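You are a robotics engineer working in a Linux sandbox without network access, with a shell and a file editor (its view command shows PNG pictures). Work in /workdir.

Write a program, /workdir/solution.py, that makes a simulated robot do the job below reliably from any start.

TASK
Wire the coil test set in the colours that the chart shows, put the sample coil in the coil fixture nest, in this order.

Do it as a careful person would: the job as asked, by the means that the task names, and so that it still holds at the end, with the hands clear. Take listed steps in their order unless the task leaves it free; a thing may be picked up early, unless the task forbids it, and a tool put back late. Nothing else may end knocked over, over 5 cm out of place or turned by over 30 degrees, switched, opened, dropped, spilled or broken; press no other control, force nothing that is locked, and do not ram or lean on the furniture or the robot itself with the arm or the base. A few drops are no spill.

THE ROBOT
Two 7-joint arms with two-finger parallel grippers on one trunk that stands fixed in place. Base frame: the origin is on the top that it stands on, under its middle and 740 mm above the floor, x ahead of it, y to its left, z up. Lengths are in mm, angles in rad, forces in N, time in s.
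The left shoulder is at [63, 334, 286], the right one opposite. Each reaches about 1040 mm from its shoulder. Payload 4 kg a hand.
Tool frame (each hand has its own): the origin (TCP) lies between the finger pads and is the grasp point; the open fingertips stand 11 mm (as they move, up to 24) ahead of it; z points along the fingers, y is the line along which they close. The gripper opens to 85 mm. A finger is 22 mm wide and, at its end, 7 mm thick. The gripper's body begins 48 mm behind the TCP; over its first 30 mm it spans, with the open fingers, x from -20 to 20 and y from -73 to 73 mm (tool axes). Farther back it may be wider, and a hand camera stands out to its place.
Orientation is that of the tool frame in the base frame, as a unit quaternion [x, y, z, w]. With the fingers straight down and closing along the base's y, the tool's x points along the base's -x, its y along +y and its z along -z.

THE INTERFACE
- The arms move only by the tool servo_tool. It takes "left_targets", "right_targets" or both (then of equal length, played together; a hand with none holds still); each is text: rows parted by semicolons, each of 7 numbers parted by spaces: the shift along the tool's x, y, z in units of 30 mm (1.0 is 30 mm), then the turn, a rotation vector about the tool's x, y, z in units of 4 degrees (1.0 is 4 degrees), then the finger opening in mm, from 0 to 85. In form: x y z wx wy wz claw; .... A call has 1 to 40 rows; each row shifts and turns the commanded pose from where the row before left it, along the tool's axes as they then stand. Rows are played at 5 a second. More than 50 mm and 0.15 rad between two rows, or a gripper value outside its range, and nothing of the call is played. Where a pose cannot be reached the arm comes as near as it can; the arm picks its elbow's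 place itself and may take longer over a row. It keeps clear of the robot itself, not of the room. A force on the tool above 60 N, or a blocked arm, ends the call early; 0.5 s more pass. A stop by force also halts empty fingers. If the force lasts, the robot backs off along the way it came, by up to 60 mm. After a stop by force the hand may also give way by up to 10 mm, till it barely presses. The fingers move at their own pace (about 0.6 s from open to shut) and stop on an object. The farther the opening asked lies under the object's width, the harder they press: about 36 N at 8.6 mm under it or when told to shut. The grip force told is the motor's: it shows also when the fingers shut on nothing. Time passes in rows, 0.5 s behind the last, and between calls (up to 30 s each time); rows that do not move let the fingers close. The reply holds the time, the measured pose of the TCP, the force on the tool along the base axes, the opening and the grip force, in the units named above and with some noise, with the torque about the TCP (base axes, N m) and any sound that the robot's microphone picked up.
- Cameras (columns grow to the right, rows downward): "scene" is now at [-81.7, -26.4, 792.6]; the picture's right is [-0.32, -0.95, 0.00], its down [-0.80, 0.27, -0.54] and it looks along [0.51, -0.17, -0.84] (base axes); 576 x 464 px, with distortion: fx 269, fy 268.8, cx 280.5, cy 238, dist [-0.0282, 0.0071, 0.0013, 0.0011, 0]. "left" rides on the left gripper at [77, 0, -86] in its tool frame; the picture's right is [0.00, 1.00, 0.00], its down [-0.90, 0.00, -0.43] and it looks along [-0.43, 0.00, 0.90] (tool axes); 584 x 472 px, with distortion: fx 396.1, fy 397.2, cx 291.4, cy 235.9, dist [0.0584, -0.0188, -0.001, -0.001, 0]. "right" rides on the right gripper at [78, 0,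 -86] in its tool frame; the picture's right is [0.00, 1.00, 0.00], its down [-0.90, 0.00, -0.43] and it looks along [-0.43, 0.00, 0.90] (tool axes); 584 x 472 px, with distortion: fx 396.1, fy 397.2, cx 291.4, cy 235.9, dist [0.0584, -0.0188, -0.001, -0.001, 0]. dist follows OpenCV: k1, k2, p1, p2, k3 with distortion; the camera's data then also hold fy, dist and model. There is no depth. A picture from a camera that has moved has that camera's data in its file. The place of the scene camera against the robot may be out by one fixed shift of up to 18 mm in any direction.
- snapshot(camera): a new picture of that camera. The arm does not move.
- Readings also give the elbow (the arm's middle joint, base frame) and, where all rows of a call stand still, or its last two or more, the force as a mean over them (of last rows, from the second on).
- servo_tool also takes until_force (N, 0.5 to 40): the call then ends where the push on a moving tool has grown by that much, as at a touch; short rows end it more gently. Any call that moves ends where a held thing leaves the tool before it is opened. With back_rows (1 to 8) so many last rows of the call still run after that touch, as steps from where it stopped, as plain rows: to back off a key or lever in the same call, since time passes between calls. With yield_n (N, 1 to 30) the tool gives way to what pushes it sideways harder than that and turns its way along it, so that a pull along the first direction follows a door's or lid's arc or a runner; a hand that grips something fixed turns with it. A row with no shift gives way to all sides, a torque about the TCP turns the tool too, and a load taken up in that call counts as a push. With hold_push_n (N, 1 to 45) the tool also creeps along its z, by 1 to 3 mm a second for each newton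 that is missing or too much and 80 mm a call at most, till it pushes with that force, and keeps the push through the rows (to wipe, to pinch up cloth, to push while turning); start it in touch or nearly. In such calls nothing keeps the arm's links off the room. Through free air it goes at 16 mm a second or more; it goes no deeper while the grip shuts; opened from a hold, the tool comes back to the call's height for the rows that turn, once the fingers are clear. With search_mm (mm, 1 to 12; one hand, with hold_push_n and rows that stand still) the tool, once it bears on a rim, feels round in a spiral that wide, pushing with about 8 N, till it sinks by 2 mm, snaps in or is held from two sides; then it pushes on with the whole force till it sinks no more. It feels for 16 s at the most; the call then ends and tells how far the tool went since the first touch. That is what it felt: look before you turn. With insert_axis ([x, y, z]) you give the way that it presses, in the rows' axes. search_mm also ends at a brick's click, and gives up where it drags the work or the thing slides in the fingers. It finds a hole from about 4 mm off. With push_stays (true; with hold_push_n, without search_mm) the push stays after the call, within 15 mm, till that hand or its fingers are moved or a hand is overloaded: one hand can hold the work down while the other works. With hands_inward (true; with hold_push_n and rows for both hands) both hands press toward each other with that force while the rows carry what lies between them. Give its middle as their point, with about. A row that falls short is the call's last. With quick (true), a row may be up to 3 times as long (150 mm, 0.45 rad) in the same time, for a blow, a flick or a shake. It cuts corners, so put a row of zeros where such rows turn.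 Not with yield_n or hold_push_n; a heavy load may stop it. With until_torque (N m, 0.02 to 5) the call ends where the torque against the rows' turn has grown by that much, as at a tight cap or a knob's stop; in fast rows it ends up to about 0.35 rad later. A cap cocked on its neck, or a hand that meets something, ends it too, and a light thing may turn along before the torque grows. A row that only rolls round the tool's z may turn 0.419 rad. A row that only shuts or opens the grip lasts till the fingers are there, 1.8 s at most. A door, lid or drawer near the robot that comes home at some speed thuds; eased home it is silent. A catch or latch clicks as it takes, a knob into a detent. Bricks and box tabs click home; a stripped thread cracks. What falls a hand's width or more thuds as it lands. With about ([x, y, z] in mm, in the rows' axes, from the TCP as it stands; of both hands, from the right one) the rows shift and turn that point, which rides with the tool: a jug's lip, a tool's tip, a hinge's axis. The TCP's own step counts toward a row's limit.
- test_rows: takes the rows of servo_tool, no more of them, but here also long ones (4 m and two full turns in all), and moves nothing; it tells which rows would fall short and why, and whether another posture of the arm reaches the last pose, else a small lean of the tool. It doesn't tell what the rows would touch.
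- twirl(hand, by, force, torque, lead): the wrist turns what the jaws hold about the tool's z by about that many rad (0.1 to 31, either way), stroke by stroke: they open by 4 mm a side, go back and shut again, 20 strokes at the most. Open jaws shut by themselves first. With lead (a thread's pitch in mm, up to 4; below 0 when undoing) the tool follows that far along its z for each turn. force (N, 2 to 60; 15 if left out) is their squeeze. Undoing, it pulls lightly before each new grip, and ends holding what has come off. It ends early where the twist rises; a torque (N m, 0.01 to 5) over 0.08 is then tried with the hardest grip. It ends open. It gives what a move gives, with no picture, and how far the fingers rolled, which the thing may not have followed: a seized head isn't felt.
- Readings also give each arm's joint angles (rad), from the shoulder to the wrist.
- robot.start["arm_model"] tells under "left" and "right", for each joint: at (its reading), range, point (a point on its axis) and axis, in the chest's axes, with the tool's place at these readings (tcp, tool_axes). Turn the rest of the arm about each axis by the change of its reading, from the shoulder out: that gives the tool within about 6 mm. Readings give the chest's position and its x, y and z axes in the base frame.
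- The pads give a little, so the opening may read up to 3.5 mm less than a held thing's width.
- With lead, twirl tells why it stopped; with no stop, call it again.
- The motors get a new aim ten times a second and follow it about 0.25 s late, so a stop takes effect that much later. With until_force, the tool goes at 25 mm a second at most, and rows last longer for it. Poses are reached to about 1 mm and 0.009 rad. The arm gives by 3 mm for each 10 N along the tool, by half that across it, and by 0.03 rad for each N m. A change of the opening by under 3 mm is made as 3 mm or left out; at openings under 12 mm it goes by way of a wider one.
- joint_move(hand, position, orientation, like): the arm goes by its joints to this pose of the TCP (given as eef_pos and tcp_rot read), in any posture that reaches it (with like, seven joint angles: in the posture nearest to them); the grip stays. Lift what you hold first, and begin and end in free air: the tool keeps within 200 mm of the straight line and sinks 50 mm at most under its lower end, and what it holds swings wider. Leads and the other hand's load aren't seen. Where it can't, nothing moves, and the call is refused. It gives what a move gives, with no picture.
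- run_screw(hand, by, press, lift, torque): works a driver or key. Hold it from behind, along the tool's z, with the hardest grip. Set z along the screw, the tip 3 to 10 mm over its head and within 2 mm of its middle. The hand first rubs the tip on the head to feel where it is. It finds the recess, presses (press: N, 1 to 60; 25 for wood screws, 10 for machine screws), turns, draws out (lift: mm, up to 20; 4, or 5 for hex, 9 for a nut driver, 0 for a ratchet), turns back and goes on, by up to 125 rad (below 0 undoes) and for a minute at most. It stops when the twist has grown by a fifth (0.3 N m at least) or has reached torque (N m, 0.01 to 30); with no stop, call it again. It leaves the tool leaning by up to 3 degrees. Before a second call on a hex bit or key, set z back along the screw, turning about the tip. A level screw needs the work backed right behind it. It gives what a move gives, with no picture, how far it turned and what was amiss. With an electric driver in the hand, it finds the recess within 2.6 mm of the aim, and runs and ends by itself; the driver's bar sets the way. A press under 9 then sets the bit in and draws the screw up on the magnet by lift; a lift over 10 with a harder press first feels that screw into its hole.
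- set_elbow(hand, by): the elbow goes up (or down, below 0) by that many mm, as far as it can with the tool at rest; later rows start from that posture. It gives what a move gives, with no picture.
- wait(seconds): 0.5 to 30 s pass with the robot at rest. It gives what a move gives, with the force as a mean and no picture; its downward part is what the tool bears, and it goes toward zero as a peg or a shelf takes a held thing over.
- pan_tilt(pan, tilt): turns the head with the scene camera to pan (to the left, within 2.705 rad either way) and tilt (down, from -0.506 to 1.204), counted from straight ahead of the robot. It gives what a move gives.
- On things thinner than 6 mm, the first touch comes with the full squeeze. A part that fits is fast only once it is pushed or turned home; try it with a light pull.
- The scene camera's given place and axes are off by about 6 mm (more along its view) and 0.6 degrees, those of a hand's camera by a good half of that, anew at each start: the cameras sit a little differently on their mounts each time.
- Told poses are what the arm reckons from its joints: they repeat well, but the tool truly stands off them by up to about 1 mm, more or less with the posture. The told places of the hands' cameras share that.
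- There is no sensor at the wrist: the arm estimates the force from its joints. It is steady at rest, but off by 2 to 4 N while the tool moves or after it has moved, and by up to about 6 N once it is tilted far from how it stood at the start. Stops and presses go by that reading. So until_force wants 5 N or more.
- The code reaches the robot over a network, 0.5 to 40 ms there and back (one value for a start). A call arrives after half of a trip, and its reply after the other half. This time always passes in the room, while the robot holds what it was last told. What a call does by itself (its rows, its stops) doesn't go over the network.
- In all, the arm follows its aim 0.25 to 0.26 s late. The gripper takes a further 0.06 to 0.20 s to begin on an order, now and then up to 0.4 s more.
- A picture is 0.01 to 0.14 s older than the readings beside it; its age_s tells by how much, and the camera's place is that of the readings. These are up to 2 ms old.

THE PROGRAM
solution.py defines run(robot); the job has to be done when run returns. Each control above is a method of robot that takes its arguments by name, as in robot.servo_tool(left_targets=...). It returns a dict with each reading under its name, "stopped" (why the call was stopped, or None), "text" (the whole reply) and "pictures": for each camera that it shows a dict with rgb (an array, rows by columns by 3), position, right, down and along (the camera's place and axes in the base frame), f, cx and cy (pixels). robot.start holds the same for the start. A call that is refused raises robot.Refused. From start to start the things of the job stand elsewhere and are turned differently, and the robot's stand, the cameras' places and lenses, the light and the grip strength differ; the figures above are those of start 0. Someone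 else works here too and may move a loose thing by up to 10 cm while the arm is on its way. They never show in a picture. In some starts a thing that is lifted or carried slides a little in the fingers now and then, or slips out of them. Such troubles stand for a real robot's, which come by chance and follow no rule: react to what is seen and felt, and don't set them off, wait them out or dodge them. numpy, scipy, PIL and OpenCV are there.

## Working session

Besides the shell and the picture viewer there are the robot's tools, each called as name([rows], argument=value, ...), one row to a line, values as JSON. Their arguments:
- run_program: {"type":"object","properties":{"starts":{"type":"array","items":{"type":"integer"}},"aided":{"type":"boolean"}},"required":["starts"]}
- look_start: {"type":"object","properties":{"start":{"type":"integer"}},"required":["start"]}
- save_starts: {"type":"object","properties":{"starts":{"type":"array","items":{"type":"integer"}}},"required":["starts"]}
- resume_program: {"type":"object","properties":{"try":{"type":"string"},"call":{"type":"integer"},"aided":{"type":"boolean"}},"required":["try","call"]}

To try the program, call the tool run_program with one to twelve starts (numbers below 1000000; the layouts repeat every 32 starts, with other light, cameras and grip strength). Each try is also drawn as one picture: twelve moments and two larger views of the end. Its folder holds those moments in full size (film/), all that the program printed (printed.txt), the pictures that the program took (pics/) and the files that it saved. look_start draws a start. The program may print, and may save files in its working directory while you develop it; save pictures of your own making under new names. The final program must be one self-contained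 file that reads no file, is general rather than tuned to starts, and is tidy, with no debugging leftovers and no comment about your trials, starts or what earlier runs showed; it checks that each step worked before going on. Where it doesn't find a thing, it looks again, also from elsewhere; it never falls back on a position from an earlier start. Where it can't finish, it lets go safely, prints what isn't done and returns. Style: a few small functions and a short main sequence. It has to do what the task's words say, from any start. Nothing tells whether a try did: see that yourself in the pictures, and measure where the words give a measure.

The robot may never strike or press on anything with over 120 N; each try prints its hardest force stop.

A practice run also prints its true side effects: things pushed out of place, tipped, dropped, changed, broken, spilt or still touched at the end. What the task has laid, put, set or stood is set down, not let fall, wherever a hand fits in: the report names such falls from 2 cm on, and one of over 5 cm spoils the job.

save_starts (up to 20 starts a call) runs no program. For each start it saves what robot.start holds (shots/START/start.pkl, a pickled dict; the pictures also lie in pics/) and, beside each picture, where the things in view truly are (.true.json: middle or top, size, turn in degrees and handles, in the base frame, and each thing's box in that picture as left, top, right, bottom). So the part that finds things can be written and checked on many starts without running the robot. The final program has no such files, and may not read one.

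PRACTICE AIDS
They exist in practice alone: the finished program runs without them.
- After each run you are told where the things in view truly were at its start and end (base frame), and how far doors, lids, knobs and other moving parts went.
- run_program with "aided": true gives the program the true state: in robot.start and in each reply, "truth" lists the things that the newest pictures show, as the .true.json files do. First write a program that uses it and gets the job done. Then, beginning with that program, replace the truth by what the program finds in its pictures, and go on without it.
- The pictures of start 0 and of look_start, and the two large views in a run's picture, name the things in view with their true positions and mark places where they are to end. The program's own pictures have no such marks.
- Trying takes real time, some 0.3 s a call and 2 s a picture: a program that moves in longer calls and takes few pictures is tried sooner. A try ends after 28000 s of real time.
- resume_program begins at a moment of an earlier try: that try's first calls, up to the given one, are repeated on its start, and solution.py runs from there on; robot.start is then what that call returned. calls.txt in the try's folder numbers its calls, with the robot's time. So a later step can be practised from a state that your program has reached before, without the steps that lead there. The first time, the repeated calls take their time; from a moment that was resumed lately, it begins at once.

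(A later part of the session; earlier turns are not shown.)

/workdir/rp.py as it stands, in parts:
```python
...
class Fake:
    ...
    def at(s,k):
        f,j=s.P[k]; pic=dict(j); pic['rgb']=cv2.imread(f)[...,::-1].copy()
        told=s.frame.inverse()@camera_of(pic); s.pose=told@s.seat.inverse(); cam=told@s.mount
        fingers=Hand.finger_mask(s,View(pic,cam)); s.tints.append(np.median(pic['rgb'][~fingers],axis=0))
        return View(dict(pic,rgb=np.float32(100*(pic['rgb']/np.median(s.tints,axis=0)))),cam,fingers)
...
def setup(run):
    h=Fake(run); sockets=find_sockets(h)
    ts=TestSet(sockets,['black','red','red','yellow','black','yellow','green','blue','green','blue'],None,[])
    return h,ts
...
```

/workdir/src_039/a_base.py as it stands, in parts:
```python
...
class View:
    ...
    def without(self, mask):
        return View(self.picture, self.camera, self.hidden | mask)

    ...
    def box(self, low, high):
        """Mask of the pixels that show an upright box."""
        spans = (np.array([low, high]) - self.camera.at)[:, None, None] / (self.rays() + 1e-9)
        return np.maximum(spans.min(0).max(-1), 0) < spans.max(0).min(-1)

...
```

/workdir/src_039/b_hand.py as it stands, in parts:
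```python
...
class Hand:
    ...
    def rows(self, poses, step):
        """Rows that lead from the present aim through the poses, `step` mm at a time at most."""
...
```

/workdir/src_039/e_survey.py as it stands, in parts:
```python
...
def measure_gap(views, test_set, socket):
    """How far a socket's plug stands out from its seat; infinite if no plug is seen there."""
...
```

```bash
cd /workdir && cat dev/run.py dev/state.py | head -80; cat h2.py; cat mkresume.py | head -40; cat src/z_main.py
```

```text
LOG['said'] = []
def tag(name): LOG['tag'] = name
def say(*items):
    out = []
    for it in items:
        if isinstance(it, Hand):
            r = it.reading; text = r['text']
            out.append('[t%d #%d w%.1f F%s %s %s]' % (r['clock'], len(LOG['calls']), it.width, np.round(it.read('force')).astype(int).tolist(), (r['stopped'] or '')[:70], text[text.find('heard'):][:20].split('\n')[0] if 'heard' in text else ''))
        elif isinstance(it, Plug): out.append('%s%s h%d r%d s%.2f' % (it.colour, it.at, np.degrees(it.heading), np.degrees(it.rise), it.score))
        elif isinstance(it, Grasp):
            out.append('cost %.1f' % it.cost + ('' if it.tool is None else ' z%.1f open%d zaxis%s held%s' % (it.tool.at[2], it.opening, np.round(it.tool.axes[:, 2] * 100).astype(int), it.held.at)))
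        elif isinstance(it, Sight):
            out.append('loose ' + ' '.join('%s(%d,%d)' % (p.colour[:3], *p.at[:2]) for p in it.loose) + ' | in ' + ''.join(str(k) for k in sorted(it.plugged)) + ' | coil %s' % it.coil)
        elif isinstance(it, TestSet): LOG['extra']['set'] = dict(it.__dict__); out.append('%s' % it.nest)
        elif isinstance(it, float): out.append('%.2f' % it)
        else: out.append(str(it))
    LOG['said'].append('v%d ' % len(LOG['views']) + ' '.join(out))
run = logged(run)


USED = (1, 2, 6, 7, 8, 9)
def body(robot, hand, spare, test_set):
    place_coil(hand, test_set, wire(hand, test_set))
    print('done')


def run(robot):
    import base64
    S = pickle.loads(base64.b64decode("gASVNBUAAAAAAAB9lCiMBXN0YXJ0lH2UKIwHc3RvcHBlZJROjAR0ZXh0lFjPAgAAY2xvY2s6IDAuMApsZWZ0X2VlZl9wb3M6IFs0NTkuNCwgLTYuOSwgMzc3LjJdCmxlZnRfdGNwX3JvdDogWzAuMCwgMS4wLCAwLjAsIDAuMF0KbGVmdF9mb3JjZTogWzAuMCwgMC4wLCAwLjBdCmxlZnRfd3Jpc3RfdG9ycXVlOiBbMC4wLCAwLjAsIDAuMF0KbGVmdF9ncmlwcGVyX3dpZHRoOiA4NS4zCmxlZnRfZ3JpcF9mb3JjZTogMC4xCmxlZnRfam9pbnQgYW5nbGVzOiBbMC42LCAwLjUzNCwgLTAuMjA0LCAwLjkyNywgMC4xMDMsIDEuNjg5LCAyLjM3N10KbGVmdF9lbGJvdzogWzIzOS4wLCAyMTQuMSwgNjQ4LjddCnJpZ2h0X2VlZl9wb3M6IFs0OTMuNiwgLTQ2MS41LCAyODguN10KcmlnaHRfdGNwX3JvdDogWy0wLjAwMSwgMS4wLCAwLjAsIDAuMF0KcmlnaHRfZm9yY2U6IFswLjAsIDAuMCwgMC4wXQpyaWdodF93cmlzdF90b3JxdWU6IFswLjAsIDAuMCwgMC4wXQpyaWdodF9ncmlwcGVyX3dpZHRoOiA4NS4zCnJpZ2h0X2dyaXBfZm9yY2U6IDAuMQpyaWdodF9qb2ludCBhbmdsZXM6IFswLjMyNiwgMC40NjksIDAuOTcyLCAxLjQ5MiwgLTAuMzg5LCAxLjM4NCwgLTIuNDczXQpyaWdodF9lbGJvdzogWzI0Ny4xLCAtMjc1LjAsIDY1OS4xXQpjaGVzdCBwb3NpdGlvbjogWzAuMSwgLTAuMCwgMjg1LjldCmNoZXN0IGF4ZXM6IFtbMS4wLCAwLjAsIDAuMF0sIFswLjAsIDEuMCwgMC4wXSwgWzAuMCwgMC4wLCAxLjBdXQpoZWFkIHBhbiwgdGlsdDogWy0wLjE4LCAwLjk5NV2UjAVjbG9ja5RHAAAAAAAAAACMDGxlZnRfZWVmX3Bvc5RdlChHQHy2ZmZmZmZHwBuZmZmZmZpHQHeTMzMzMzNljAxsZWZ0X3RjcF9yb3SUXZQoRwAAAAAAAAAARz/wAAAAAAAARwAAAAAAAAAARwAAAAAAAAAAZYwKbGVmdF9mb3JjZZRdlChHAAAAAAAAAABHAAAAAAAAAABHAAAAAAAAAABljBFsZWZ0X3dyaXN0X3RvcnF1ZZRdlChHAAAAAAAAAABHAAAAAAAAAABHAAAAAAAAAABljBJsZWZ0X2dyaXBwZXJfd2lkdGiUR0BVUzMzMzMzjA9sZWZ0X2dyaXBfZm9yY2WURz+5mZmZmZmajBFsZWZ0X2pvaW50IGFuZ2xlc5RdlChHP+MzMzMzMzNHP+EWhysCDEpHv8ocrAgxJulHP+2p++dsi0RHP7peNT987ZFHP/sGJN0vGqBHQAMEGJN0vGpljApsZWZ0X2VsYm93lF2UKEdAbeAAAAAAAEdAasMzMzMzM0dAhEWZmZmZmmWMDXJpZ2h0X2VlZl9wb3OUXZQoR0B+2ZmZmZmaR8B82AAAAAAAR0ByCzMzMzMzZYwNcmlnaHRfdGNwX3JvdJRdlChHv1BiTdLxqfxHP/AAAAAAAABHAAAAAAAA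AABHAAAAAAAAAABljAtyaWdodF9mb3JjZZRdlChHAAAAAAAAAABHAAAAAAAAAABHAAAAAAAAAABljBJyaWdodF93cmlzdF90b3JxdWWUXZQoRwAAAAAAAAAARwAAAAAAAAAARwAAAAAAAAAAZYwTcmlnaHRfZ3JpcHBlcl93aWR0aJRHQFVTMzMzMzOMEHJpZ2h0X2dyaXBfZm9yY2WURz+5mZmZmZmajBJyaWdodF9qb2ludCBhbmdsZXOUXZQoRz/U3S8an753Rz/eBBiTdLxqRz/vGp++dsi0Rz/33ztkWhysR7/Y5WBBiTdMRz/2JN0vGp++R8ADyLQ5WBBiZYwLcmlnaHRfZWxib3eUXZQoR0Bu4zMzMzMzR8BxMAAAAAAAR0CEmMzMzMzNZYwOY2hlc3QgcG9zaXRpb26UXZQoRz+5mZmZmZmaR4AAAAAAAAAAR0Bx3mZmZmZmZYwKY2hlc3QgYXhlc5RdlChdlChHP/AAAAAAAABHAAAAAAAAAABHAAAAAAAAAABlXZQoRwAAAAAAAAAARz/wAAAAAAAARwAAAAAAAAAAZV2UKEcAAAAAAAAAAEcAAAAAAAAAAEc/8AAAAAAAAGVljA5oZWFkIHBhbiwgdGlsdJRdlChHv8cKPXCj1wpHP+/XCj1wo9dljAhwaWN0dXJlc5R9lCiMBXNjZW5llH2UKIwIcG9zaXRpb26UXZQoR8BTkzMzMzMzR8AtzMzMzMzNR0CIyAAAAAAAZYwFcmlnaHSUXZQoR7/G/SH/LkjpR7/venhsImgKRwAAAAAAAAAAZYwEZG93bpRdlChHv+pjH4oJAt5HP8NG3F1jiGZHv+FzGPxQSBdljAVhbG9uZ5RdlChHP+ErAgxJul5Hv7kWhysCDEpHv+rSiM5wOvtljAFmlEdAbdmZmZmZmowCY3iUR0BxiAAAAAAAjAJjeZRHQG3AAAAAAACMAmZ5lEdAbdMzMzMzM4wEZGlzdJRdlChHv5zgdfb9If9HP30U47zTWoZHP1VMmF8G9pRHP1IFvAGjbi9HAAAAAAAAAABljAVtb2RlbJSMBnJhZGlhbJSMBWFnZV9zlEc/mp++dsi0OXWMBXJpZ2h0lH2UKIwIcG9zaXRpb26UXZQoR0B6EzMzMzMzR8B83mZmZmZmR0B3eAAAAAAAZYwFcmlnaHSUXZQoR79Nfb9If8uSRz/wAAAAAAAAR79aNuLrHEMtZYwEZG93bpRdlChHP+zeANG3F1lHP1o24uscQy1HP9udsi0OVgRljAVhbG9uZ5RdlChHP9udsi0OVgRHv1IFvAGjbi9Hv+zeANG3F1llaDhHQHjBmZmZmZqMAmN4lEdAcjZmZmZmZowCY3mUR0BtfMzMzMzNjAJmeZRHQHjTMzMzMzOMBGRpc3SUXZQoRz+t5prULDyfR7+TQE6kqMFVR79QYk3S8an8R79QYk3S8an8RwAAAAAAAAAAZYwFbW9kZWyUjAZyYWRpYWyUjAVhZ2Vfc5RHP6N0vGp++dt1jARsZWZ0lH2UKIwIcG9zaXRpb26UXZQoR0B32zMzMzMzR8AYzMzMzMzNR0B88ZmZmZmaZYwFcmlnaHSUXZQoR4AAAAAAAAAARz/wAAAAAAAAR79W8AaNuLrHZYwEZG93bpRdlChHP+zgdfb9If9HP0OpKjBVMmFHP9uQlruYx+NljAVhbG9uZ5RdlChHP9uQlruYx+NHv1VMmF8G9pRHv+zgdfb9If9laDhHQHjBmZmZmZqMAmN4lEdAcjZmZmZmZowCY3mUR0BtfMzMzMzNjAJmeZRHQHjTMzMzMzOMBGRpc3SUXZQoRz+t5prULDyfR7+TQE6kqMFVR79QYk3S8an8R79QYk3S8an8RwAAAAAAAAAAZYwFbW9kZWyUjAZyYWRpYWyUjAVhZ2Vfc5RHP5FocrAgxJx1dYwJYXJtX21vZGVslH2UKGhTfZQojAJhdJRdlChHP+MyIpH7P6dHP+EUO/cnE2pHv8o0l7dBSk1HP+2sXBP9DQZHP7qKHfuTibVHP/sFPi1iONpHQAMFGXokiUxljAVyYW5nZZRdlChdlChHwAhvRJEpiJBHQAhvRJEpiJBlXZQoR8ABl8b70nPWR0ABl8b70nPWZV2UKEfACG9EkSmIkEdACG9EkSmIkGVdlChHP6HfuTibUgBHQAQ+717IDHRlXZQoR8AIb0SRKYiQR0AIb0SRKYiQZV2UKEfAAFYZEUj9oEdAAFYZEUj9oGVdlChHwAhvRJEpiJBHQAhvRJEpiJBlZYwFcG9pbnSUXZQoXZQoR0BOAAAAAAAAR0B0oAAAAAAAR8BgCZmZmZmaZV2UKEdAT4AAAAAAAEdAdOZmZmZmZkcAAAAAAAAAAGVdlChHQGNgAAAAAABHQHF0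zMzMzM1HQGamZmZmZmZlXZQoR0Bt2ZmZmZmaR0BqyZmZmZmaR0B2rmZmZmZmZV2UKEdAd/zMzMzMzUdAUKZmZmZmZkdAeEMzMzMzM2VdlChHQHy5mZmZmZpHwBmZmZmZmZpHQHkMzMzMzM1lXZQoR0B8uAAAAAAAR8AaZmZmZmZmR0BtKZmZmZmaZWWMBGF4aXOUXZQoXZQoRwAAAAAAAAAARwAAAAAAAAAAR7/wAAAAAAAAZV2UKEc/4hE0BOpKjEc/6mmtQsPJ70cAAAAAAAAAAGVdlChHP9rfpD/lyR1Hv9JhfBvaURpHP+uNT987ZFplXZQoRz/mT3Zf2K2sRz/mspXp4bCKR7+6eGwiaAnVZV2UKEc/5u801qFh5Ue/5f5ckdFOPEc/vkJa7mMfimVdlChHP+YmgJ1JUYNHP+cYKpkwvg5Hv0OpKjBVMmFlXZQoR78aNuLrHEMtR79G8AaNuLrHR7/wAAAAAAAAZWWMBnNsaWRlc5RdlCiJiYmJiYmJZYwDdGNwlF2UKEdAfLZmZmZmZkfAGszMzMzMzUdAVtMzMzMzM2WMCXRvb2xfYXhlc5RdlChdlChHv/AAAAAAAABHPzOpKjBVMmFHPxo24uscQy1lXZQoRz8zqSowVTJhRz/wAAAAAAAAR79G8AaNuLrHZV2UKEe/Gjbi6xxDLUe/RvAGjbi6x0e/8AAAAAAAAGVldWhBfZQoaGhdlChHP9TX8O09hZ1HP94Dmr8zhxZHP+8aYNRWLgpHP/fjH4oJAt5Hv9jrmhdt2s9HP/Ylw97ngYRHwAPIn0Cih39laGpdlChdlChHwAhvRJEpiJBHQAhvRJEpiJBlXZQoR8ABl8b70nPWR0ABl8b70nPWZV2UKEfACG9EkSmIkEdACG9EkSmIkGVdlChHP6HfuTibUgBHQAQ+717IDHRlXZQoR8AIb0SRKYiQR0AIb0SRKYiQZV2UKEfAAFYZEUj9oEdAAFYZEUj9oGVdlChHwAhvRJEpiJBHQAhvRJEpiJBlZWhzXZQoXZQoR0BOAAAAAAAAR8B0oAAAAAAAR8BgCZmZmZmaZV2UKEdATtmZmZmZmkfAdPGZmZmZmkcAAAAAAAAAAGVdlChHQGM8zMzMzM1HwHNrMzMzMzNHQGd2ZmZmZmZlXZQoR0Bu6ZmZmZmaR8BxNmZmZmZmR0B3UAAAAAAAZV2UKEdAebZmZmZmZkfAeNTMzMzMzUdAdMGZmZmZmmVdlChHQH7UzMzMzM1HwHzZmZmZmZpHQHOJmZmZmZplXZQoR0B+2AAAAAAAR8B82ZmZmZmaR0BiIzMzMzMzZWVofF2UKF2UKEcAAAAAAAAAAEcAAAAAAAAAAEc/8AAAAAAAAGVdlChHv9R64UeuFHtHP+5RGc4HX3BHAAAAAAAAAABlXZQoR7/baURnOB1+R7/ChYeT3Zf2R7/si0OVgQYlZV2UKEc/4JD/lyR0VEc/6KIznA6+4Ee/1+XJHRTjvWVdlChHv+ixxDLKV6hHP+N41P3ztkZHP8eg+QlruYxlXZQoRz/j0HyEtdzGRz/pIS13MY/FR78qNuLrHEMtZV2UKEe/Q6kqMFUyYUc/Sjbi6xxDLUc/8AAAAAAAAGVlaIVdlCiJiYmJiYmJZWiHXZQoR0B+2ZmZmZmaR8B82zMzMzMzR0AIzMzMzMzNZWiJXZQoXZQoR7/wAAAAAAAAR79QYk3S8an8R79DqSowVTJhZV2UKEe/UGJN0vGp/Ec/8AAAAAAAAEe/Sjbi6xxDLWVdlChHP0OpKjBVMmFHv0o24uscQy1Hv/AAAAAAAABlZXV1dYwFZnJhbWWUjBZudW1weS5fY29yZS5tdWx0aWFycmF5lIwMX3JlY29uc3RydWN0lJOUjAVudW1weZSMB25kYXJyYXmUk5RLAIWUQwFilIeUUpQoSwFLA4WUaLKMBWR0eXBllJOUjAJmOJSJiIeUUpQoSwOMATyUTk5OSv////9K/////0sAdJRiiUMYAAAAAACwgEDS0yfe9s9iwAAAAAAAAAAAlHSUYmixaLRLAIWUaLaHlFKUKEsBSwNLA4aUaL6JQ0h2PdL////vP50DtWX1Dvs+AAAAAAAAAACdA7Vl9Q77vnY90v///+8/AAAAAAAAAAAAAAAAAAAAAAAAAAAAAAAAAAAAAAAA8D+UdJRihpSMBW1vdW50lGixaLRLAIWUaLaHlFKUKEsBSwOFlGi+iUMYZet4Sghp5D+ShkMIsTnyv0SrY+CMnuG/lHSUYmixaLRLAIWUaLaHlFKUKEsBSwNLA4aUaL6JQ0gSymN+9//vP4uL5a44YyK/eGtrAtlNZ79lNtjFxMIiP3dQou3+/+8/l8gFV6tlUD+q6lzajE1nP/NIWy9cZ1C/8x3Odvb/7z+U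dJRihpSMBHNpZGWUjAVyaWdodJSMA3NldJR9lCiMB3NvY2tldHOUaLFotEsAhZRotoeUUpQoSwFLCksDhpRovolD8BFONw2KpXfAAAAAAAAAAAAhPSh8vqw+QJn2i1KihXTAAAAAAAAAAAAhPSh8vqw+QI5qoKerSWvAAAAAAAAAAAAhPSh8vqw+QFBMmK24C2XAAAAAAAAAAAAhPSh8vqw+QOT7cOP1FFLAAAAAAAAAAAAhPSh8vqw+QKgp3+pdYTrAAAAAAAAAAAAhPSh8vqw+QAeNktUKlzNAAAAAAAAAAAAhPSh8vqw+QASCiGhRX1BAAAAAAAAAAAAhPSh8vqw+QKrUxODmL2RAAAAAAAAAAAAhPSh8vqw+QMl1Ilzib2pAAAAAAAAAAAAhPSh8vqw+QJR0lGKMB2NvbG91cnOUXZQojAVibGFja5SMA3JlZJRo5owGeWVsbG93lGjlaOeMBWdyZWVulIwEYmx1ZZRo6GjpZYwEbmVzdJRosWi0SwCFlGi2h5RSlChLAUsDhZRovolDGCCE7gDloBHAAAAAAABAS0AAAAAAAABPQJR0lGKMBXBvc3RzlF2UKGixaLRLAIWUaLaHlFKUKEsBSwOFlGi+iUMY80E3bVOefcCUbrNPbXBmwAAAAAAAAAAAlHSUYkdASgAAAAAAAIaUaLFotEsAhZRotoeUUpQoSwFLA4WUaL6JQxjJ6An0B7CAwLIopfuFz2JAAAAAAAAAAACUdJRiR0BRgAAAAAAAhpRldXUu"))
    class R:
        start = S['start']
        def __getattr__(self, name): return getattr(robot, name)
    hand = Hand(R(), S['side'], Pose(*S['frame'])); hand.mount = Pose(*S['mount'])
    spare = Hand(R(), 'left', Pose(*S['frame']))
    hand.reading = spare.reading = robot.wait(seconds=0.5); hand.aim = hand.pose; spare.aim = spare.pose
    test_set = TestSet(**S['set']); say("set", test_set)
    try:
        body(robot, hand, spare, test_set)
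    except Unfinished as reason:
        print("Not done:", reason)
"""h2.py BODYFILE: dev/state.py that runs BODYFILE's body(robot, hand, spare, test_set) on start 1012"""
import sys,base64
blob=base64.b64encode(open('v/s1012.pkl','rb').read()).decode()
open('dev/state.py','w').write(open(sys.argv[1]).read()+'''

def run(robot):
    import base64
    S = pickle.loads(base64.b64decode("%s"))
    class R:
        start = S['start']
        def __getattr__(self, name): return getattr(robot, name)
    hand = Hand(R(), S['side'], Pose(*S['frame'])); hand.mount = Pose(*S['mount'])
    spare = Hand(R(), 'left', Pose(*S['frame']))
    hand.reading = spare.reading = robot.wait(seconds=0.5); hand.aim = hand.pose; spare.aim = spare.pose
    test_set = TestSet(**S['set']); say("set", test_set)
    try:
        body(robot, hand, spare, test_set)
    except Unfinished as reason:
        print("Not done:", reason)
''' % blob)
"""mkresume.py RUN BODY: writes dev/state.py, which runs BODY with the hand and test set of a logged run"""
from dv import *
import base64
L=rlog(sys.argv[1]); v=rview(L,len(L['views'])-1)
mount=(v.frame.inverse()@camera_of(v.picture)).inverse()@v.camera
st={k:x for k,x in L['start'].items() if k!='truth'}; st['pictures']={c:{k:(np.asarray(x).tolist()) for k,x in p.items() if k!='rgb'} for c,p in st['pictures'].items()}
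blob=base64.b64encode(pickle.dumps(dict(start=st,frame=(v.frame.at,v.frame.axes),mount=(mount.at,mount.axes),side=v.d['side'],set=L['extra']['set']))).decode()
open('dev/state.py','w').write('''

def run(robot):
    import base64
    S = pickle.loads(base64.b64decode("%s"))
    class R:
        start = S['start']
        def __getattr__(self, name): return getattr(robot, name)
    hand = Hand(R(), S['side'], Pose(*S['frame'])); hand.mount = Pose(*S['mount'])
    hand.reading = robot.wait(seconds=0.5); hand.aim = hand.pose
    test_set = TestSet(**S['set']); say("set", test_set)
    try:
        %s
    except Unfinished as reason:
        print("Not done:", reason)
''' % (blob, sys.argv[2].replace(';','\n        ')))


# ---------------------------------------------------------------- the job

def release(hand):
    """Lower whatever the hand still holds till it bears, and let go of it."""
    if hand.claw == SHUT:
        hand.aim = hand.pose
        hand.move(hand.aim.at_height(20.0), until_force=7)
        let_go(hand, min(hand.width + 14, OPEN))


def run(robot):
    hand, undone = None, "the test set isn't wired and the coil isn't in its nest"
    try:
        frame = find_layout(robot)
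        hand, spare = (Hand(robot, side, frame) for side in ("right", "left")[::1 if frame.axes[0, 0] > 0 else -1])
        park(spare)
        test_set = study_test_set(hand)
        say("set", test_set)
        sight = wire(hand, test_set)
        undone = "the coil isn't in its nest"
        place_coil(hand, test_set, sight)
        print("The test set is wired and the coil is in its nest.")
    except (Unfinished, robot.Refused) as reason:
        print(f"Not done: {undone} ({reason}).")
        if hand:
            release(hand)
```

```bash
cd /workdir && for f in tugs.py ins.py sstat.py said.py; do echo "## $f"; head -30 $f; done; ls runs | cut -d_ -f1 | uniq -c | tr '\n' ' '; ls runs/025_start*/ | head
```

```text
## tugs.py
from top import *
ims=[]
for spec in sys.argv[1:]:
    run,e,col,*idx=spec.split(':'); L=rlog(run); H,T=setup(L)
    a,b,loose,used=[s for s in surveys(L) if s[1]==int(e)][0]
    sight=make_out([rview(L,k) for k in range(a,b)],T,used)
    ps=sorted((p for p in sight.loose if p.colour==col),key=lambda p:p.at[0]); plug=ps[int(idx[0]) if idx else 0]
    sock=[k for k,p in open_jobs(T,sight) if p is plug][0]
    R=Relief(T,sight,without=col); track=track_to(sight,col,plug); t0=time.time()
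    path=plan_tug(H,R,track,T.seat(sock).at); print(spec,len(track),path and [p.at for p in path[::3]],round(time.time()-t0,1))
    im=top(L,range(a,b)); P=PX
    for p in track[::2]: cv2.circle(im,P(p),1,(255,255,255),-1)
    if path: cv2.arrowedLine(im,P(path[0].at),P(path[-1].at),(255,0,255),2)
    ims.append(im)
if len(ims)%2: ims.append(ims[0]*0)
cv2.imwrite('v/a.png',np.hstack([np.vstack(ims[0::2]),np.vstack(ims[1::2])]))
## ins.py
from dv import *
import re
def sight_at(L,ts,k):
    s=[s for s in L['said'] if s.startswith('v%d survey'%k)][0]
    used=[int(c) for c in re.search(r'\| in (\d*)',s).group(1)]
    n=3
    while L['views'][k-n-1]['tag']=='survey' and not any(x.startswith('v%d survey'%(k-n)) for x in L['said']): n+=1
    vs=[rview(L,j) for j in range(k-n,k)]
    return make_out(vs,ts,used),vs
if __name__=='__main__':
  ims=[]
  for run,k in (('029_start501',163),('029_start573',64),('029_start573',77)):
    L=rlog(run); hand,ts=setup(L); sight,vs=sight_at(L,ts,k)
    R=Relief(ts,sight,without='black')
    g=Grid((-220,20,4),(0.6,0,0),(0,-0.6,0),500,420)
    im=heat(R)[BENCH.cells(g.points())]
    for c in COLOURS[:4]:
        m=sight.cables[c][BENCH.cells(g.points())]; cv2.drawContours(im,cv2.findContours(m.astype(np.uint8),1,1)[0],-1,PAL[c],1)
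    v=min(vs[:3],key=lambda v:abs(v.camera.at[0]+50))
    ims.append(np.vstack([im,np.uint8(np.clip(1.4*v.sample(v.rgb,g.points()),0,255))[...,::-1]]))
  cv2.imwrite('v/a.png',np.hstack(ims))
## sstat.py
from dv import *
import re
def surveys(L):
    for line in L['said']:
        m=re.match(r'v(\d+) survey loose(.*)\| in (\d*)',line)
        if m:
            e=int(m[1]); k=e-1
            prev=[int(re.match(r'v(\d+)',x)[1]) for x in L['said'] if int(re.match(r'v(\d+)',x)[1])<e]
            k=max(prev) if prev else 0
            while L['views'][k]['tag']!='survey' and k<e-1: k+=1
            yield k,e,[(c,float(x),float(y)) for c,x,y in re.findall(r'(\w+)\((-?\d+),(-?\d+)\)',m[2])],[int(c) for c in m[3]]
def true_plugs(L,a,b):
    out=[]
    for d in L['views'][a:b]:
        class V: pass
        v=V(); v.d=d; v.frame=Pose(*d['frame'])
        for n,at,h in truths(v,'plug'):
            if all(n!=m or norm(at-p)>12 for m,p,_ in out): out.append((n,at,h))
    return out
if __name__=='__main__':
  for run in sys.argv[1:]:
    L=rlog(run); n=0
    for a,b,loose,used in surveys(L):
        tp=[t for t in true_plugs(L,a,b) if -5<t[1][2]<24 or t[1][1]<-45 and t[1][2]>0]; n+=1
        miss=[(t[0][:3],t[1].round().astype(int).tolist()) for t in tp if not any(t[0][:3]==c and np.hypot(x-t[1][0],y-t[1][1])<12 for c,x,y in loose)]
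        false=[(c,x,y) for c,x,y in loose if not any(t[0][:3]==c and np.hypot(x-t[1][0],y-t[1][1])<12 for t in tp)]
        if miss or false: print(run[4:],a,b,'miss',miss,'false',false)
## said.py
import pickle,sys,re
for r in sys.argv[1].split(','):
    L=pickle.load(open(f'runs/{r}/log.pkl','rb')); print('==',r)
    for l in L['said']:
        if len(sys.argv)<3 or re.search(sys.argv[2],l): print(l[:230])
      1 003       1 004       1 005       1 006       1 007       3 008       2 009       6 010       3 011       1 012       1 013       6 014      12 015       1 016      12 017      12 018       1 019       3 020       3 021      12 022       6 023      12 024      12 029      12 030      12 031       1 033       1 034       1 035       1 036       1 037       1 038      12 039 ls: cannot access 'runs/025_start*/': No such file or directory
```

```bash
cd /workdir && cat > rp8.py <<'E'
from rp import *
for run in sys.argv[1:]:
    run='runs/'+run
    h,ts=setup(run); ks=rows(h)
    print(run, ks, len(h.P))
    for k in ks:
        vs=[h.at(k+i) for i in range(6)]; vs=[v.without(v.box(*ts.cases)) for v in vs]
        print('    ',k,h.P[k][0][-14:],[float(measure_gap(vs,ts,s)) for s in range(10)])
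E
python3 rp8.py 039_start1032 039_start1044 039_start1024 039_start1026 2>&1 | tail -20; cat src/b_hand.py | head -170
```

```text
runs/039_start1032 [72] 84
     72 /430_right.png [0.0, 2.0, 0.0, 1.0, 0.0, 0.0, 0.0, 0.0, 0.0, 0.0]
runs/039_start1044 [77] 89
     77 /456_right.png [0.0, 0.0, 0.0, 2.0, 0.0, 0.0, 0.0, 0.0, -1.0, 0.0]
runs/039_start1024 [84] 96
     84 /474_right.png [0.0, 0.0, -1.0, 0.0, 0.0, 0.0, -1.0, 0.0, 0.0, 0.0]
runs/039_start1026 [96] 136
     96 /468_right.png [0.0, 0.0, -1.0, 0.0, 0.0, 0.0, 0.0, 0.0, 0.0, 0.0]


# ---------------------------------------------------------------- the arm

UPPER_ARM, FOREARM, WRIST_TO_TCP = 421.0, 314.5, 309.5
JOINT_LIMITS = vec(2.9, 2.1, 2.6, 2.47, 2.5, 1.95, 2.9)  # a little inside the true ones
SWIVELS = np.radians(np.arange(-60, 61, 10))
HAND_CORNERS = np.vstack([lattice((0,), (-25, 25), (20,)), lattice((0,), (-65, 0, 65), (-60,)), (95, 0, -90)])
FINGER_HALF_WIDTH = 11.0
FINGER_THICKNESS = 7.5
# Sections through a finger and its links: distance from the tip, half width, thickness.
FINGER_SECTIONS = ((0, 11, 7.5), (18, 11, 8.5), (30, 12, 17), (42, 14, 28), (52, 19, 33))


def tip_reach(opening):
    """How far the fingertips stand ahead of the TCP at an opening."""
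    return np.sqrt(57.5 ** 2 - (opening / 2 - 5.7) ** 2) - 33.2


def finger_sections(opening, side):
    """Corners of each section through one finger, in tool axes."""
    return [lattice((-half, half), (side * opening / 2, side * (opening / 2 + thick)),
                    (tip_reach(opening) - back,)) for back, half, thick in FINGER_SECTIONS]


@cache
def hand_points(opening):
    """Points on the outside of the fingers, the gripper's body and the camera, in tool axes."""
    parts = []
    for side in (-1, 1):
        sections = finger_sections(opening, side) + [lattice((-19, 19), (side * 20, side * 67), (-66,))]
        parts += [a + share * (b - a) for a, b in zip(sections, sections[1:]) for share in (0, 0.33, 0.67)]
    parts.append(lattice((-20, 0, 20), (-67, -33, 0, 33, 67), (-66, -85)))
    parts.append(lattice((-40, 0, 40), (-44, 0, 44), (-85, -140)))
    parts.append(lattice((60, 96), (-22, 0, 22), (-78, -115)))
    return np.vstack(parts)


def wrist_in_front(tool):
    """Whether the wrist keeps clear of the chart behind the instruments."""
    return tool((0, 0, -WRIST_TO_TCP))[1] < 130


def euler_zyz(matrices):
    """Angles of z-y-z turns, the middle one positive, for a stack of rotation matrices."""
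    return (np.arctan2(matrices[:, 1, 2], matrices[:, 0, 2]), np.arccos(np.clip(matrices[:, 2, 2], -1, 1)),
            np.arctan2(matrices[:, 2, 1], -matrices[:, 2, 0]))


def postures(shoulder, mirror, pose):
    """Joint angles that reach a pose (base frame) for each swivel of the elbow, and the strain of each."""
    line = pose((0, 0, -WRIST_TO_TCP)) - shoulder
    span = norm(line)
    if not 230 < span < UPPER_ARM + FOREARM - 5:
        return np.zeros((len(SWIVELS), 7)), np.full(len(SWIVELS), np.inf)
    line = line / span
    side = np.cross(UP, line) / norm(np.cross(UP, line))
    hinge = np.outer(np.cos(SWIVELS), side) + np.outer(np.sin(SWIVELS), np.cross(line, side))
    rise = np.arccos((UPPER_ARM ** 2 + span ** 2 - FOREARM ** 2) / (2 * UPPER_ARM * span))
    upper = np.cos(rise) * line + np.sin(rise) * np.cross(line, hinge)
    fore = (span * line - UPPER_ARM * upper) / FOREARM
    q1, q2, q3 = euler_zyz(np.stack([np.cross(hinge, upper), hinge, upper], -1))
    back = np.abs(q3) > 2.0
    q1, q2, q3 = wrap(q1 + np.pi * back), np.where(back, -q2, q2), wrap(q3 + np.pi * back)
    q4 = np.arccos(np.sum(upper * fore, -1))
    q5, q6, q7 = euler_zyz(np.stack([np.cross(hinge, fore), hinge, fore], 1) @ (pose.axes * (-1, -1, 1)))
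    joints = np.column_stack([mirror * q1, q2, -mirror * q3, q4, -mirror * q5, q6, -mirror * q7])
    margins = np.column_stack([JOINT_LIMITS - np.abs(joints), q6 - 0.25, upper[:, 2] + 0.15])
    sag = np.clip((0.35 - upper[:, 2]) / 0.3, 0, None)  # the elbow should stay high over the bench
    recline = np.clip((-0.3 - q2) / 0.2, 0, None)  # from far back it finds no good way forward again
    strain = SWIVELS ** 2 + sag ** 2 + recline ** 2 + np.sum(np.clip(1 - margins / 0.3, 0, None) ** 2, -1)
    return joints, np.where(margins.min(-1) < 0, np.inf, strain)


class Hand:
    """One arm with its gripper and camera. Poses are given in `frame`."""

    def __init__(self, robot, side, frame):
        self.robot, self.side, self.frame = robot, side, frame
        self.mount = small_move(np.zeros(6))  # the camera's true seat against the told one
        self.reading, self.claw = robot.start, OPEN
        self.tints = []  # the median colour of each picture taken
        self.aim = self.pose
        self.told_seat = (frame @ self.pose).inverse() @ camera_of(robot.start["pictures"][side])
        joint = vec(*robot.start["arm_model"][side]["point"][0]) + robot.start["chest position"]
        self.foot, self.shoulder = joint * (1, 1, 0), vec(joint[0], joint[1], robot.start["chest position"][2])

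    def read(self, name):
        return self.reading[f"{self.side}_{name}"]

    @property
    def pose(self):
        told = Pose(vec(*self.read("eef_pos")), Rotation.from_quat(self.read("tcp_rot")).as_matrix())
        return self.frame.inverse() @ told

    @property
    def width(self):
        return self.read("gripper_width")

    @property
    def force(self):
        return vec(*self.reading.get(f"{self.side}_mean force", self.read("force"))) @ self.frame.axes

    def heard(self, sound):
        return sound in self.reading.get("heard", "")

    def shift_frame(self, change):
        self.frame, self.aim = self.frame @ change, change.inverse() @ self.aim

    def plan(self, *poses):
        """The strain of passing through some poses, and the best joint angles for the first."""
        total, first, last = 0.0, None, None
        for pose in poses:
            joints, strain = postures(self.shoulder, 1 if self.side == "right" else -1, self.frame @ pose)
            corners = (self.frame @ pose)(HAND_CORNERS) - self.foot
            if np.any(norm(corners[:, :2]) < np.where(corners[:, 2] > 180, 90, 60)):  # the arm's own column
                strain += np.inf
            if last is not None:
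                strain = np.where(np.abs(joints - last)[:, [0, 4, 6]].max(-1) < 2.2, strain, np.inf)
            last = joints[np.argmin(strain)]
            total, first = max(total, strain.min()), last if first is None else first
            if total == np.inf:
                break
        return total, first

    def rows(self, poses, step):
        """Rows that lead from the present aim through the poses, `step` mm at a time at most."""
        rows, last = [], self.aim
        for pose in poses:
            spin = turn_between(last.axes, pose.axes)
            count = int(np.ceil(max(norm(pose.at - last.at) / step, norm(spin) / min(0.14, step / 200), 0.5)))
            for k in range(count):
                shift = (pose.at - last.at) @ last.toward(pose, k / count).axes
                rows.append([*shift / count / 30, *spin / count / np.radians(4), self.claw])
            last = pose
        return rows

    def targets(self, rows):
        return {f"{self.side}_targets": "; ".join(" ".join(f"{v:.4f}" for v in row) for row in rows)}

    def play(self, rows, **options):
        """Play rows; False if the call was stopped or fell short."""
        for first in range(0, len(rows), 40):
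            self.reading = self.robot.servo_tool(**self.targets(rows[first:first + 40]), **options)
            if self.reading["stopped"] or "out of reach" in self.reading["text"]:
                self.aim = self.pose
                return False
        return True

    def arrived(self, pose):
        return norm(self.pose.at - pose.at) < 4 and norm(turn_between(self.pose.axes, pose.axes)) < 0.04

    def move(self, *poses, step=40.0, **options):
        """Go through the poses on straight lines; True if nothing cut the move short."""
        if not self.play(self.rows(poses, step) + [[0] * 6 + [self.claw]] * 2, **options):
            return self.arrived(poses[-1]) and not options
        self.aim = poses[-1]
        return True

    def grip(self, opening):
        self.claw = opening
        self.play([[0] * 6 + [opening]])
        return self.width

    def swing(self, pose, joints):
        """Go to a pose in free air by the joints, into the posture nearest to the given one."""
        goal = self.frame @ pose
        try:
            self.reading = self.robot.joint_move(
                hand=self.side, position=goal.at.tolist(), like=joints.tolist(),
```

```bash
cd /workdir && grep -l s1012 *.py; cat h1.py | head -40; grep -n "def study_test_set" -A32 src/c_setup.py; cat build.sh; cat dev/b6.py; sed -n '325,372p' runs/039_start1032/calls.txt | tr '\n' ';'; echo; ls runs/039_start1032/pics | grep png | tail -22 | tr '\n' ' '
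```

```text
h1.py
h2.py
from rp import *
import solution
run='runs/031_start1012'
h,ts0=setup(run)
start=pickle.load(open('shots/1012/start.pkl','rb'))
class R: pass
R.start=start
hand=Hand(R,h.side,h.frame); hand.mount=h.mount
idx={int(f.split('/')[-1][:3]):k for k,(f,j) in enumerate(h.P)}
for k in range(h.k,idx[244]): h.at(k)
nest=fit_nest(h.at(idx[36]),vec(ts0.sockets[4:8, 0].mean(), FIXTURE_HALF_DEPTH, NEST_FLOOR)); print(nest)
foot,pole=hand.frame.inverse()([hand.foot,np.zeros(3)])
ts=TestSet(ts0.sockets,ts0.colours,nest,[(foot, ARM_FOOT_RADIUS), (pole, POLE_RADIUS)])
views=[h.at(idx[n]) for n in (244,246,248)]
sight=make_out(views,ts,{1,2,6,7,8,9})
print([(p.colour,p.at) for p in sight.loose],sight.plugged.keys())
st={k:x for k,x in start.items() if k!='truth'}; st['pictures']={c:{k:(np.asarray(x).tolist()) for k,x in p.items() if k!='rgb'} for c,p in st['pictures'].items()}
pickle.dump(dict(start=st,frame=(h.frame.at,h.frame.axes),mount=(h.mount.at,h.mount.axes),side=h.side,set=dict(ts.__dict__)),open('v/s1012.pkl','wb'))
if __name__=='__main__':
    for c in ('yellow','black'): print(c,[(round(j.cost,1),j.socket,j.restart) for j in lead_jobs(hand,ts,sight,c,[])])
    job=next_job(hand,ts,sight,[]); print(job)
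    tool,path,descent=plan_hoist(hand,ts,sight,'yellow',0)
    for p in [tool,*path,*descent]: print(p.at,'x',p.axes[:,0].round(2)*100,'y',p.axes[:,1].round(2)*100,'z',p.axes[:,2].round(2)*100, round(hand.plan(p)[0],2))
    for t in cable_tracks(sight,'yellow'): print(len(t),t[0],t[-1])
#!/bin/bash
# build.sh [devfile...]: concatenates the sources and optional dev hooks into solution.py
cd /workdir; cat src/*.py "$@" > solution.py; python3 -m py_compile solution.py


USED = (1, 2, 6, 7, 8, 9)
def body(robot, hand, spare, test_set):
    place_coil(hand, test_set, wire(hand, test_set))
    print('done')
325 1023.5 s servo_tool;326 1023.5 s snapshot;327 1025.0 s servo_tool;328 1025.0 s snapshot;329 1030.2 s servo_tool;330 1031.4 s servo_tool;331 1032.5 s servo_tool;332 1034.4 s servo_tool;333 1035.4 s servo_tool;334 1070.2 s servo_tool;335 1099.9 s servo_tool;336 1106.5 s servo_tool;337 1107.7 s servo_tool;338 1108.8 s servo_tool;339 1109.9 s servo_tool;340 1111.0 s servo_tool;341 1111.9 s servo_tool;342 1114.0 s servo_tool;343 1115.4 s servo_tool;344 1117.7 s servo_tool;345 1117.7 s snapshot;346 1120.3 s servo_tool;347 1120.3 s snapshot;348 1126.5 s joint_move;349 1126.5 s snapshot;350 1133.3 s joint_move;351 1134.7 s servo_tool;352 1134.7 s snapshot;353 1136.1 s servo_tool;354 1139.3 s joint_move;355 1140.6 s servo_tool;356 1140.6 s snapshot;357 1145.3 s servo_tool;358 1151.7 s joint_move;359 1153.1 s servo_tool;360 1154.4 s servo_tool;361 1155.5 s servo_tool;362 1157.4 s servo_tool;363 1158.3 s servo_tool;364 1173.5 s servo_tool;365 1178.2 s servo_tool;366 1179.4 s servo_tool;367 1180.5 s servo_tool;368 1181.6 s servo_tool;369 1182.7 s servo_tool;370 1183.8 s servo_tool;371 1185.0 s servo_tool;372 1186.1 s servo_tool;
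367_right.png 369_right.png 387_right.png 389_right.png 391_right.png 395_right.png 399_right.png 423_right.png 425_right.png 427_right.png 430_right.png 432_right.png 434_right.png 436_right.png 438_right.png 442_right.png 445_right.png 447_right.png 453_right.png 456_right.png 464_right.png 466_right.png 
```

```bash
cd /workdir && for r in runs/029_start* runs/024_start*; do python3 said.py ${r#runs/} "again|^v[0-9]* press False" | cut -c1-170 | awk 'NR==1{h=$0;next}{if(h){print h;h=""};print}'; done | head -60
```

```text
== 029_start135
v16 search [-0.1 -4.  -0.2] [-0.3, 3.0, 1.0] [t168 #54 w12.7 F[0, -2, 0] stopped in row 10 (right hand): it sank and bears again, or is held fr ]
v21 search [ 0.1 -4.1  1.2] [-0.7, 6.2, 1.0] [t240 #83 w13.3 F[0, 0, 0] stopped in row 10 (right hand): it sank and bears again, or is held fr ]
v31 search [ 0.1 -4.7  1.3] [0.1, 5.8, 1.0] [t443 #137 w12.7 F[0, 0, 0] stopped in row 10 (right hand): it sank and bears again, or is held fr ]
v36 search [ 0.2 -4.  -1.4] [0.0, 6.0, 0.7] [t574 #168 w12.7 F[1, 0, 0] stopped in row 10 (right hand): it sank and bears again, or is held fr ]
v46 search [ 0.5 -5.1  0.4] [0.1, 5.8, 0.7] [t738 #227 w12.7 F[0, -1, 0] stopped in row 10 (right hand): it sank and bears again, or is held fr ]
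v51 search [ -2.1 -10.9  -3. ] [-2.5, 5.2, -3.1] [t868 #259 w12.7 F[2, 0, 1] stopped in row 10 (right hand): it sank and bears again, or is held fr ]
v56 search [-0.  -5.8 -0.3] [-0.1, 4.5, 0.3] [t950 #292 w12.7 F[0, -1, -1] stopped in row 10 (right hand): it sank and bears again, or is held fr ]
v61 search [-0.2 -4.8 -0.4] [0.5, 10.8, -0.2] [t1075 #324 w12.7 F[0, 0, 1] stopped in row 10 (right hand): it sank and bears again, or is held fr ]
v66 search [0.8 0.5 1.8] [-0.1, 15.5, 1.8] [t1150 #353 w12.7 F[1, -2, 0] stopped in row 10 (right hand): it sank and bears again, or is held fr heard: snap]
== 029_start501
v16 search [-0.4 -5.3  1.5] [-0.2, 6.4, 1.1] [t152 #51 w12.8 F[0, 1, 0] stopped in row 10 (right hand): it sank and bears again, or is held fr ]
v21 search [ 0.4 -6.   0.7] [0.2, 0.7, 0.0] [t234 #82 w12.8 F[0, 0, 0] stopped in row 10 (right hand): it sank and bears again, or is held fr ]
v33 search [ 0.  -5.5  1.7] [0.0, 5.8, 0.9] [t406 #126 w12.8 F[1, 0, 0] stopped in row 10 (right hand): it sank and bears again, or is held fr ]
v38 search [ 1.  -9.6  4.4] [1.3, 7.4, 4.5] [t485 #157 w13.1 F[0, 2, 0] stopped in row 10 (right hand): it sank and bears again, or is held fr ]
v51 search [ 0.4 -6.4  1.8] [0.3, 9.3, 1.6] [t701 #219 w13.1 F[0, 1, 0] stopped in row 10 (right hand): it sank and bears again, or is held fr ]
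v78 search [ 0.3 -5.7  0.5] [0.2, 6.0, 0.7] [t1003 #313 w12.8 F[-1, 0, 1] stopped in row 10 (right hand): it sank and bears again, or is held fr ]
v124 search [ 0.3 -4.3  1.4] [0.1, 6.5, 1.0] [t1460 #460 w12.8 F[1, 2, 0] stopped in row 10 (right hand): it sank and bears again, or is held fr ]
v136 search [ 0.8 -5.4  2.8] [0.5, 9.3, 3.6] [t1579 #502 w13.1 F[0, 0, 0] stopped in row 10 (right hand): it sank and bears again, or is held fr ]
v148 search [ 0.1 -4.2  1.1] [-0.3, 3.0, 0.8] [t1747 #546 w12.8 F[-1, 1, 1] stopped in row 10 (right hand): it sank and bears again, or is held fr ]
v168 search [ 0.4 -1.1  1.1] [0.1, 4.9, 1.1] [t2012 #631 w12.8 F[1, 0, 0] stopped in row 10 (right hand): it sank and bears again, or is held fr heard: snap]
v210 search [ 0.6 -2.1  1.4] [0.3, 3.2, 1.1] [t2486 #810 w12.8 F[0, -1, 0] stopped in row 10 (right hand): it sank and bears again, or is held fr ]
v270 search [-0.  -0.1  0.4] [0.1, 5.9, 0.4] [t3133 #1056 w12.8 F[0, 3, 1] stopped in row 10 (right hand): it sank and bears again, or is held fr heard: snap]
v275 search [ 0.  -7.1  0.9] [0.3, 6.7, 1.1] [t3197 #1085 w13.1 F[0, 1, 0] stopped in row 10 (right hand): it sank and bears again, or is held fr ]
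v280 search [ -1.5 -11.2  -2.5] [-3.2, 5.8, -2.2] [t3331 #1119 w12.8 F[1, 2, 1] stopped in row 10 (right hand): it sank and bears again, or is held fr ]
v285 search [ 0.6 -5.8 -0. ] [0.6, 5.4, 1.0] [t3414 #1152 w12.8 F[1, 1, 1] stopped in row 10 (right hand): it sank and bears again, or is held fr ]
== 029_start542
v16 search [ 0.3 -3.6  1. ] [0.0, -5.9, 0.9] [t148 #51 w12.8 F[2, 1, 0] stopped in row 10 (left hand): it sank and bears again, or is held fro ]
v21 search [-0.2 -6.2  0.5] [0.0, -9.0, 1.3] [t218 #82 w12.8 F[0, 3, 0] stopped in row 10 (left hand): it sank and bears again, or is held fro ]
v26 search [ 0.8 -1.5  2.1] [-0.2, -3.3, 1.4] [t345 #111 w12.8 F[1, 3, 1] stopped in row 10 (left hand): it sank and bears again, or is held fro ]
v31 search [ 0.1 -9.6  3.9] [-1.1, -5.8, 3.9] [t427 #141 w12.8 F[2, 1, 0] stopped in row 10 (left hand): it sank and bears again, or is held fro ]
v36 search [ 0.1 -4.7  1.1] [0.6, -6.0, 1.3] [t561 #178 w12.8 F[1, 0, -2] stopped in row 10 (left hand): it sank and bears again, or is held fro ]
v41 search [-0.1 -8.1  1.3] [-0.3, -5.8, 1.0] [t627 #208 w12.8 F[1, 2, 1] stopped in row 10 (left hand): it sank and bears again, or is held fro ]
v46 search [ 0.5 -4.8  1.3] [0.3, -6.7, 1.3] [t760 #242 w12.8 F[1, 2, 2] stopped in row 10 (left hand): it sank and bears again, or is held fro ]
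v51 search [ 0.7 -1.8  0.3] [-0.2, -6.3, 0.6] [t829 #270 w12.8 F[3, 2, -1] stopped in row 10 (left hand): it sank and bears again, or is held fro ]
v56 search [-0.3  0.7  1.8] [-0.3, -17.0, -0.9] [t961 #302 w12.8 F[3, 3, -1] stopped in row 10 (left hand): it sank and bears again, or is held fro heard: snap]
v61 search [ 1.5 -5.7  3.5] [-0.6, -10.1, 2.1] [t1029 #331 w13.9 F[1, 0, 0] stopped in row 10 (left hand): it sank and bears again, or is held fro ]
== 029_start543
v16 search [ 0.  -4.4  0.4] [0.8, 9.4, 1.6] [t149 #49 w12.9 F[0, -2, 2] stopped in row 10 (right hand): it sank and bears again, or is held fr ]
v21 search [-0.6 -8.8 -1.7] [-0.4, 5.3, -3.2] [t223 #77 w13.2 F[2, -1, 0] stopped in row 10 (right hand): it sank and bears again, or is held fr ]
v26 search [ 1.1 -3.3  1.2] [1.5, 2.3, 0.2] [t357 #106 w13.2 F[-1, -1, 1] stopped in row 10 (right hand): it sank and bears again, or is held fr ]
v31 search [-0.3 -4.6  1.1] [0.0, 6.0, 0.7] [t412 #131 w12.9 F[-1, -3, 0] stopped in row 10 (right hand): it sank and bears again, or is held fr ]
v36 search [-0.6 -4.2  1.1] [-0.8, 9.9, 1.5] [t516 #158 w12.9 F[0, -2, 0] stopped in row 10 (right hand): it sank and bears again, or is held fr ]
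v46 search [-0.2 -6.1  0.3] [0.1, 4.6, 0.1] [t697 #218 w12.9 F[0, -2, 1] stopped in row 10 (right hand): it sank and bears again, or is held fr ]
v51 search [ 0.9 -5.3  0.8] [0.7, 6.4, 0.9] [t825 #251 w12.9 F[1, -2, 0] stopped in row 10 (right hand): it sank and bears again, or is held fr ]
v56 search [-0.8 -9.2 -3.8] [-1.1, 6.5, -4.2] [t893 #279 w12.9 F[0, -2, 2] stopped in row 10 (right hand): it sank and bears again, or is held fr ]
v61 search [-0.3 -5.  -0.9] [0.7, 6.1, 1.2] [t1008 #309 w12.9 F[-1, -3, 1] stopped in row 10 (right hand): it sank and bears again, or is held fr ]
v66 search [ 1.2 -7.6  4.1] [0.6, 8.8, 3.9] [t1093 #343 w13.2 F[-2, -3, 1] stopped in row 10 (right hand): it sank and bears again, or is held fr ]
== 029_start544
v16 search [-0.4 -4.8  0.3] [-0.3, 2.5, 0.7] [t164 #54 w12.7 F[0, -2, -2] stopped in row 10 (right hand): it sank and bears again, or is held fr ]
v24 search [ 0.2 -3.8 -0.1] [-1.0, 11.7, -0.3] [t297 #91 w12.7 F[0, -1, -1] stopped in row 10 (right hand): it sank and bears again, or is held fr ]
v29 search [-0.2 -3.8 -0. ] [-0.9, 12.5, -0.6] [t375 #122 w12.7 F[1, -2, -4] stopped in row 10 (right hand): it sank and bears again, or is held fr ]
v34 search [ 0.7 -4.6  0.6] [0.9, 5.1, 0.9] [t500 #153 w12.7 F[-2, -3, -2] stopped in row 10 (right hand): it sank and bears again, or is held fr ]
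v39 search [ 0.4 -3.9 -1. ] [0.4, 2.0, -0.3] [t582 #183 w13.2 F[0, -3, 0] stopped in row 10 (right hand): it sank and bears again, or is held fr ]
v44 search [-0.9 -4.3 -0.3] [0.0, 5.7, 0.5] [t707 #215 w12.7 F[-2, -3, -2] stopped in row 10 (right hand): it sank and bears again, or is held fr ]
v56 search [ 0.1 -4.   3.3] [-0.4, 12.4, 3.0] [t811 #255 w12.7 F[1, -1, -1] stopped in row 10 (right hand): it sank and bears again, or is held fr ]
v68 search [-0.5 -7.8 -1.4] [0.0, 10.2, -1.0] [t970 #299 w12.7 F[0, -2, -1] stopped in row 10 (right hand): it sank and bears again, or is held fr ]
v73 search [ 0.1 -4.6 -0.8] [0.5, 2.7, 0.4] [t1030 #326 w13.2 F[-1, -2, 0] stopped in row 10 (right hand): it sank and bears again, or is held fr ]
v78 search [-0.5 -9.6 -1.4] [0.7, 5.7, -0.2] [t1135 #352 w12.7 F[-2, -1, 0] stopped in row 10 (right hand): it sank and bears again, or is held fr ]
v83 search [-0.4 -7.4  3. ] [-0.6, 9.4, 3.0] [t1215 #384 w12.7 F[0, -3, -1] stopped in row 10 (right hand): it sank and bears again, or is held fr ]
```

save_starts(starts=[1032,1044])

```text
shots/1032: start.pkl, pics/000_scene.true.json, pics/000_right.true.json, pics/000_left.true.json
shots/1044: start.pkl, pics/000_scene.true.json, pics/000_right.true.json, pics/000_left.true.json
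```

```bash
cd /workdir && for s in 1032 1044; do echo $s; grep snapshot runs/039_start$s/calls.txt | awk '{printf "%d:%s ", NR-1,$1}' | tr ' ' '\n' | tail -18 | tr '\n' ' '; echo; done; grep -n "def study_test_set" -A28 src/*.py | cut -d- -f3-
```

```text
1032
66:349 67:352 68:356 69:379 70:381 71:383 72:386 73:388 74:390 75:392 76:394 77:398 78:401 79:403 80:409 81:411 82:419 83:421 
1044
71:370 72:373 73:377 74:401 75:403 76:405 77:408 78:412 79:414 80:416 81:418 82:422 83:425 84:427 85:433 86:435 87:443 88:445 
src/e_survey.py:59:def study_test_set(hand):
    """Find the sockets and the nest, and read the chart."""
    sockets = find_sockets(hand)
    colours, nest, middle = None, None, vec(sockets[4:8, 0].mean(), FIXTURE_HALF_DEPTH, NEST_FLOOR)
    for x, y, z, lean in ((-50, -90, 220, 65), (-30, -130, 220, 65), (-70, -50, 240, 65), (0, -90, 260, 55)):
        if colours is None and hand.travel(Pose(vec(x, y, z), attitude(np.pi / 2, np.radians(lean)))):
            colours = chart_colours(hand.look())
    for height in (190, 240, 300):
        view = hand.look_from(middle + height * UP, middle, (60, 90, 120)) if nest is None else None
        nest = nest if view is None else fit_nest(view, middle)
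    if colours is None or nest is None:
        raise Unfinished("the chart wasn't read" if colours is None else "the nest wasn't found")
    foot, pole = hand.frame.inverse()([hand.foot, np.zeros(3)])
    return TestSet(sockets, colours, nest, [(foot, ARM_FOOT_RADIUS), (pole, POLE_RADIUS)])


def plug_hull(plug, margin=0.0):
    half = PLUG_HALF_WIDTH + margin
    return plug.pose(lattice((-PLUG_HALF_LENGTH - margin, PLUG_HALF_LENGTH + margin), (-half, half), (-half, half)))


def views_of_socket(views, test_set, socket):
    """The pictures that show the place of a socket's plug."""
    return [view for view in views if view.sees(test_set.seat(socket).at - np.outer((0, 12, 30), INWARD)).all()]


def spot_plugged(views, test_set, sockets):
    """The plugs that sit in some of the given sockets, fully or in part."""
    plugged, gaps = {}, np.arange(-2.0, 15.0)
```

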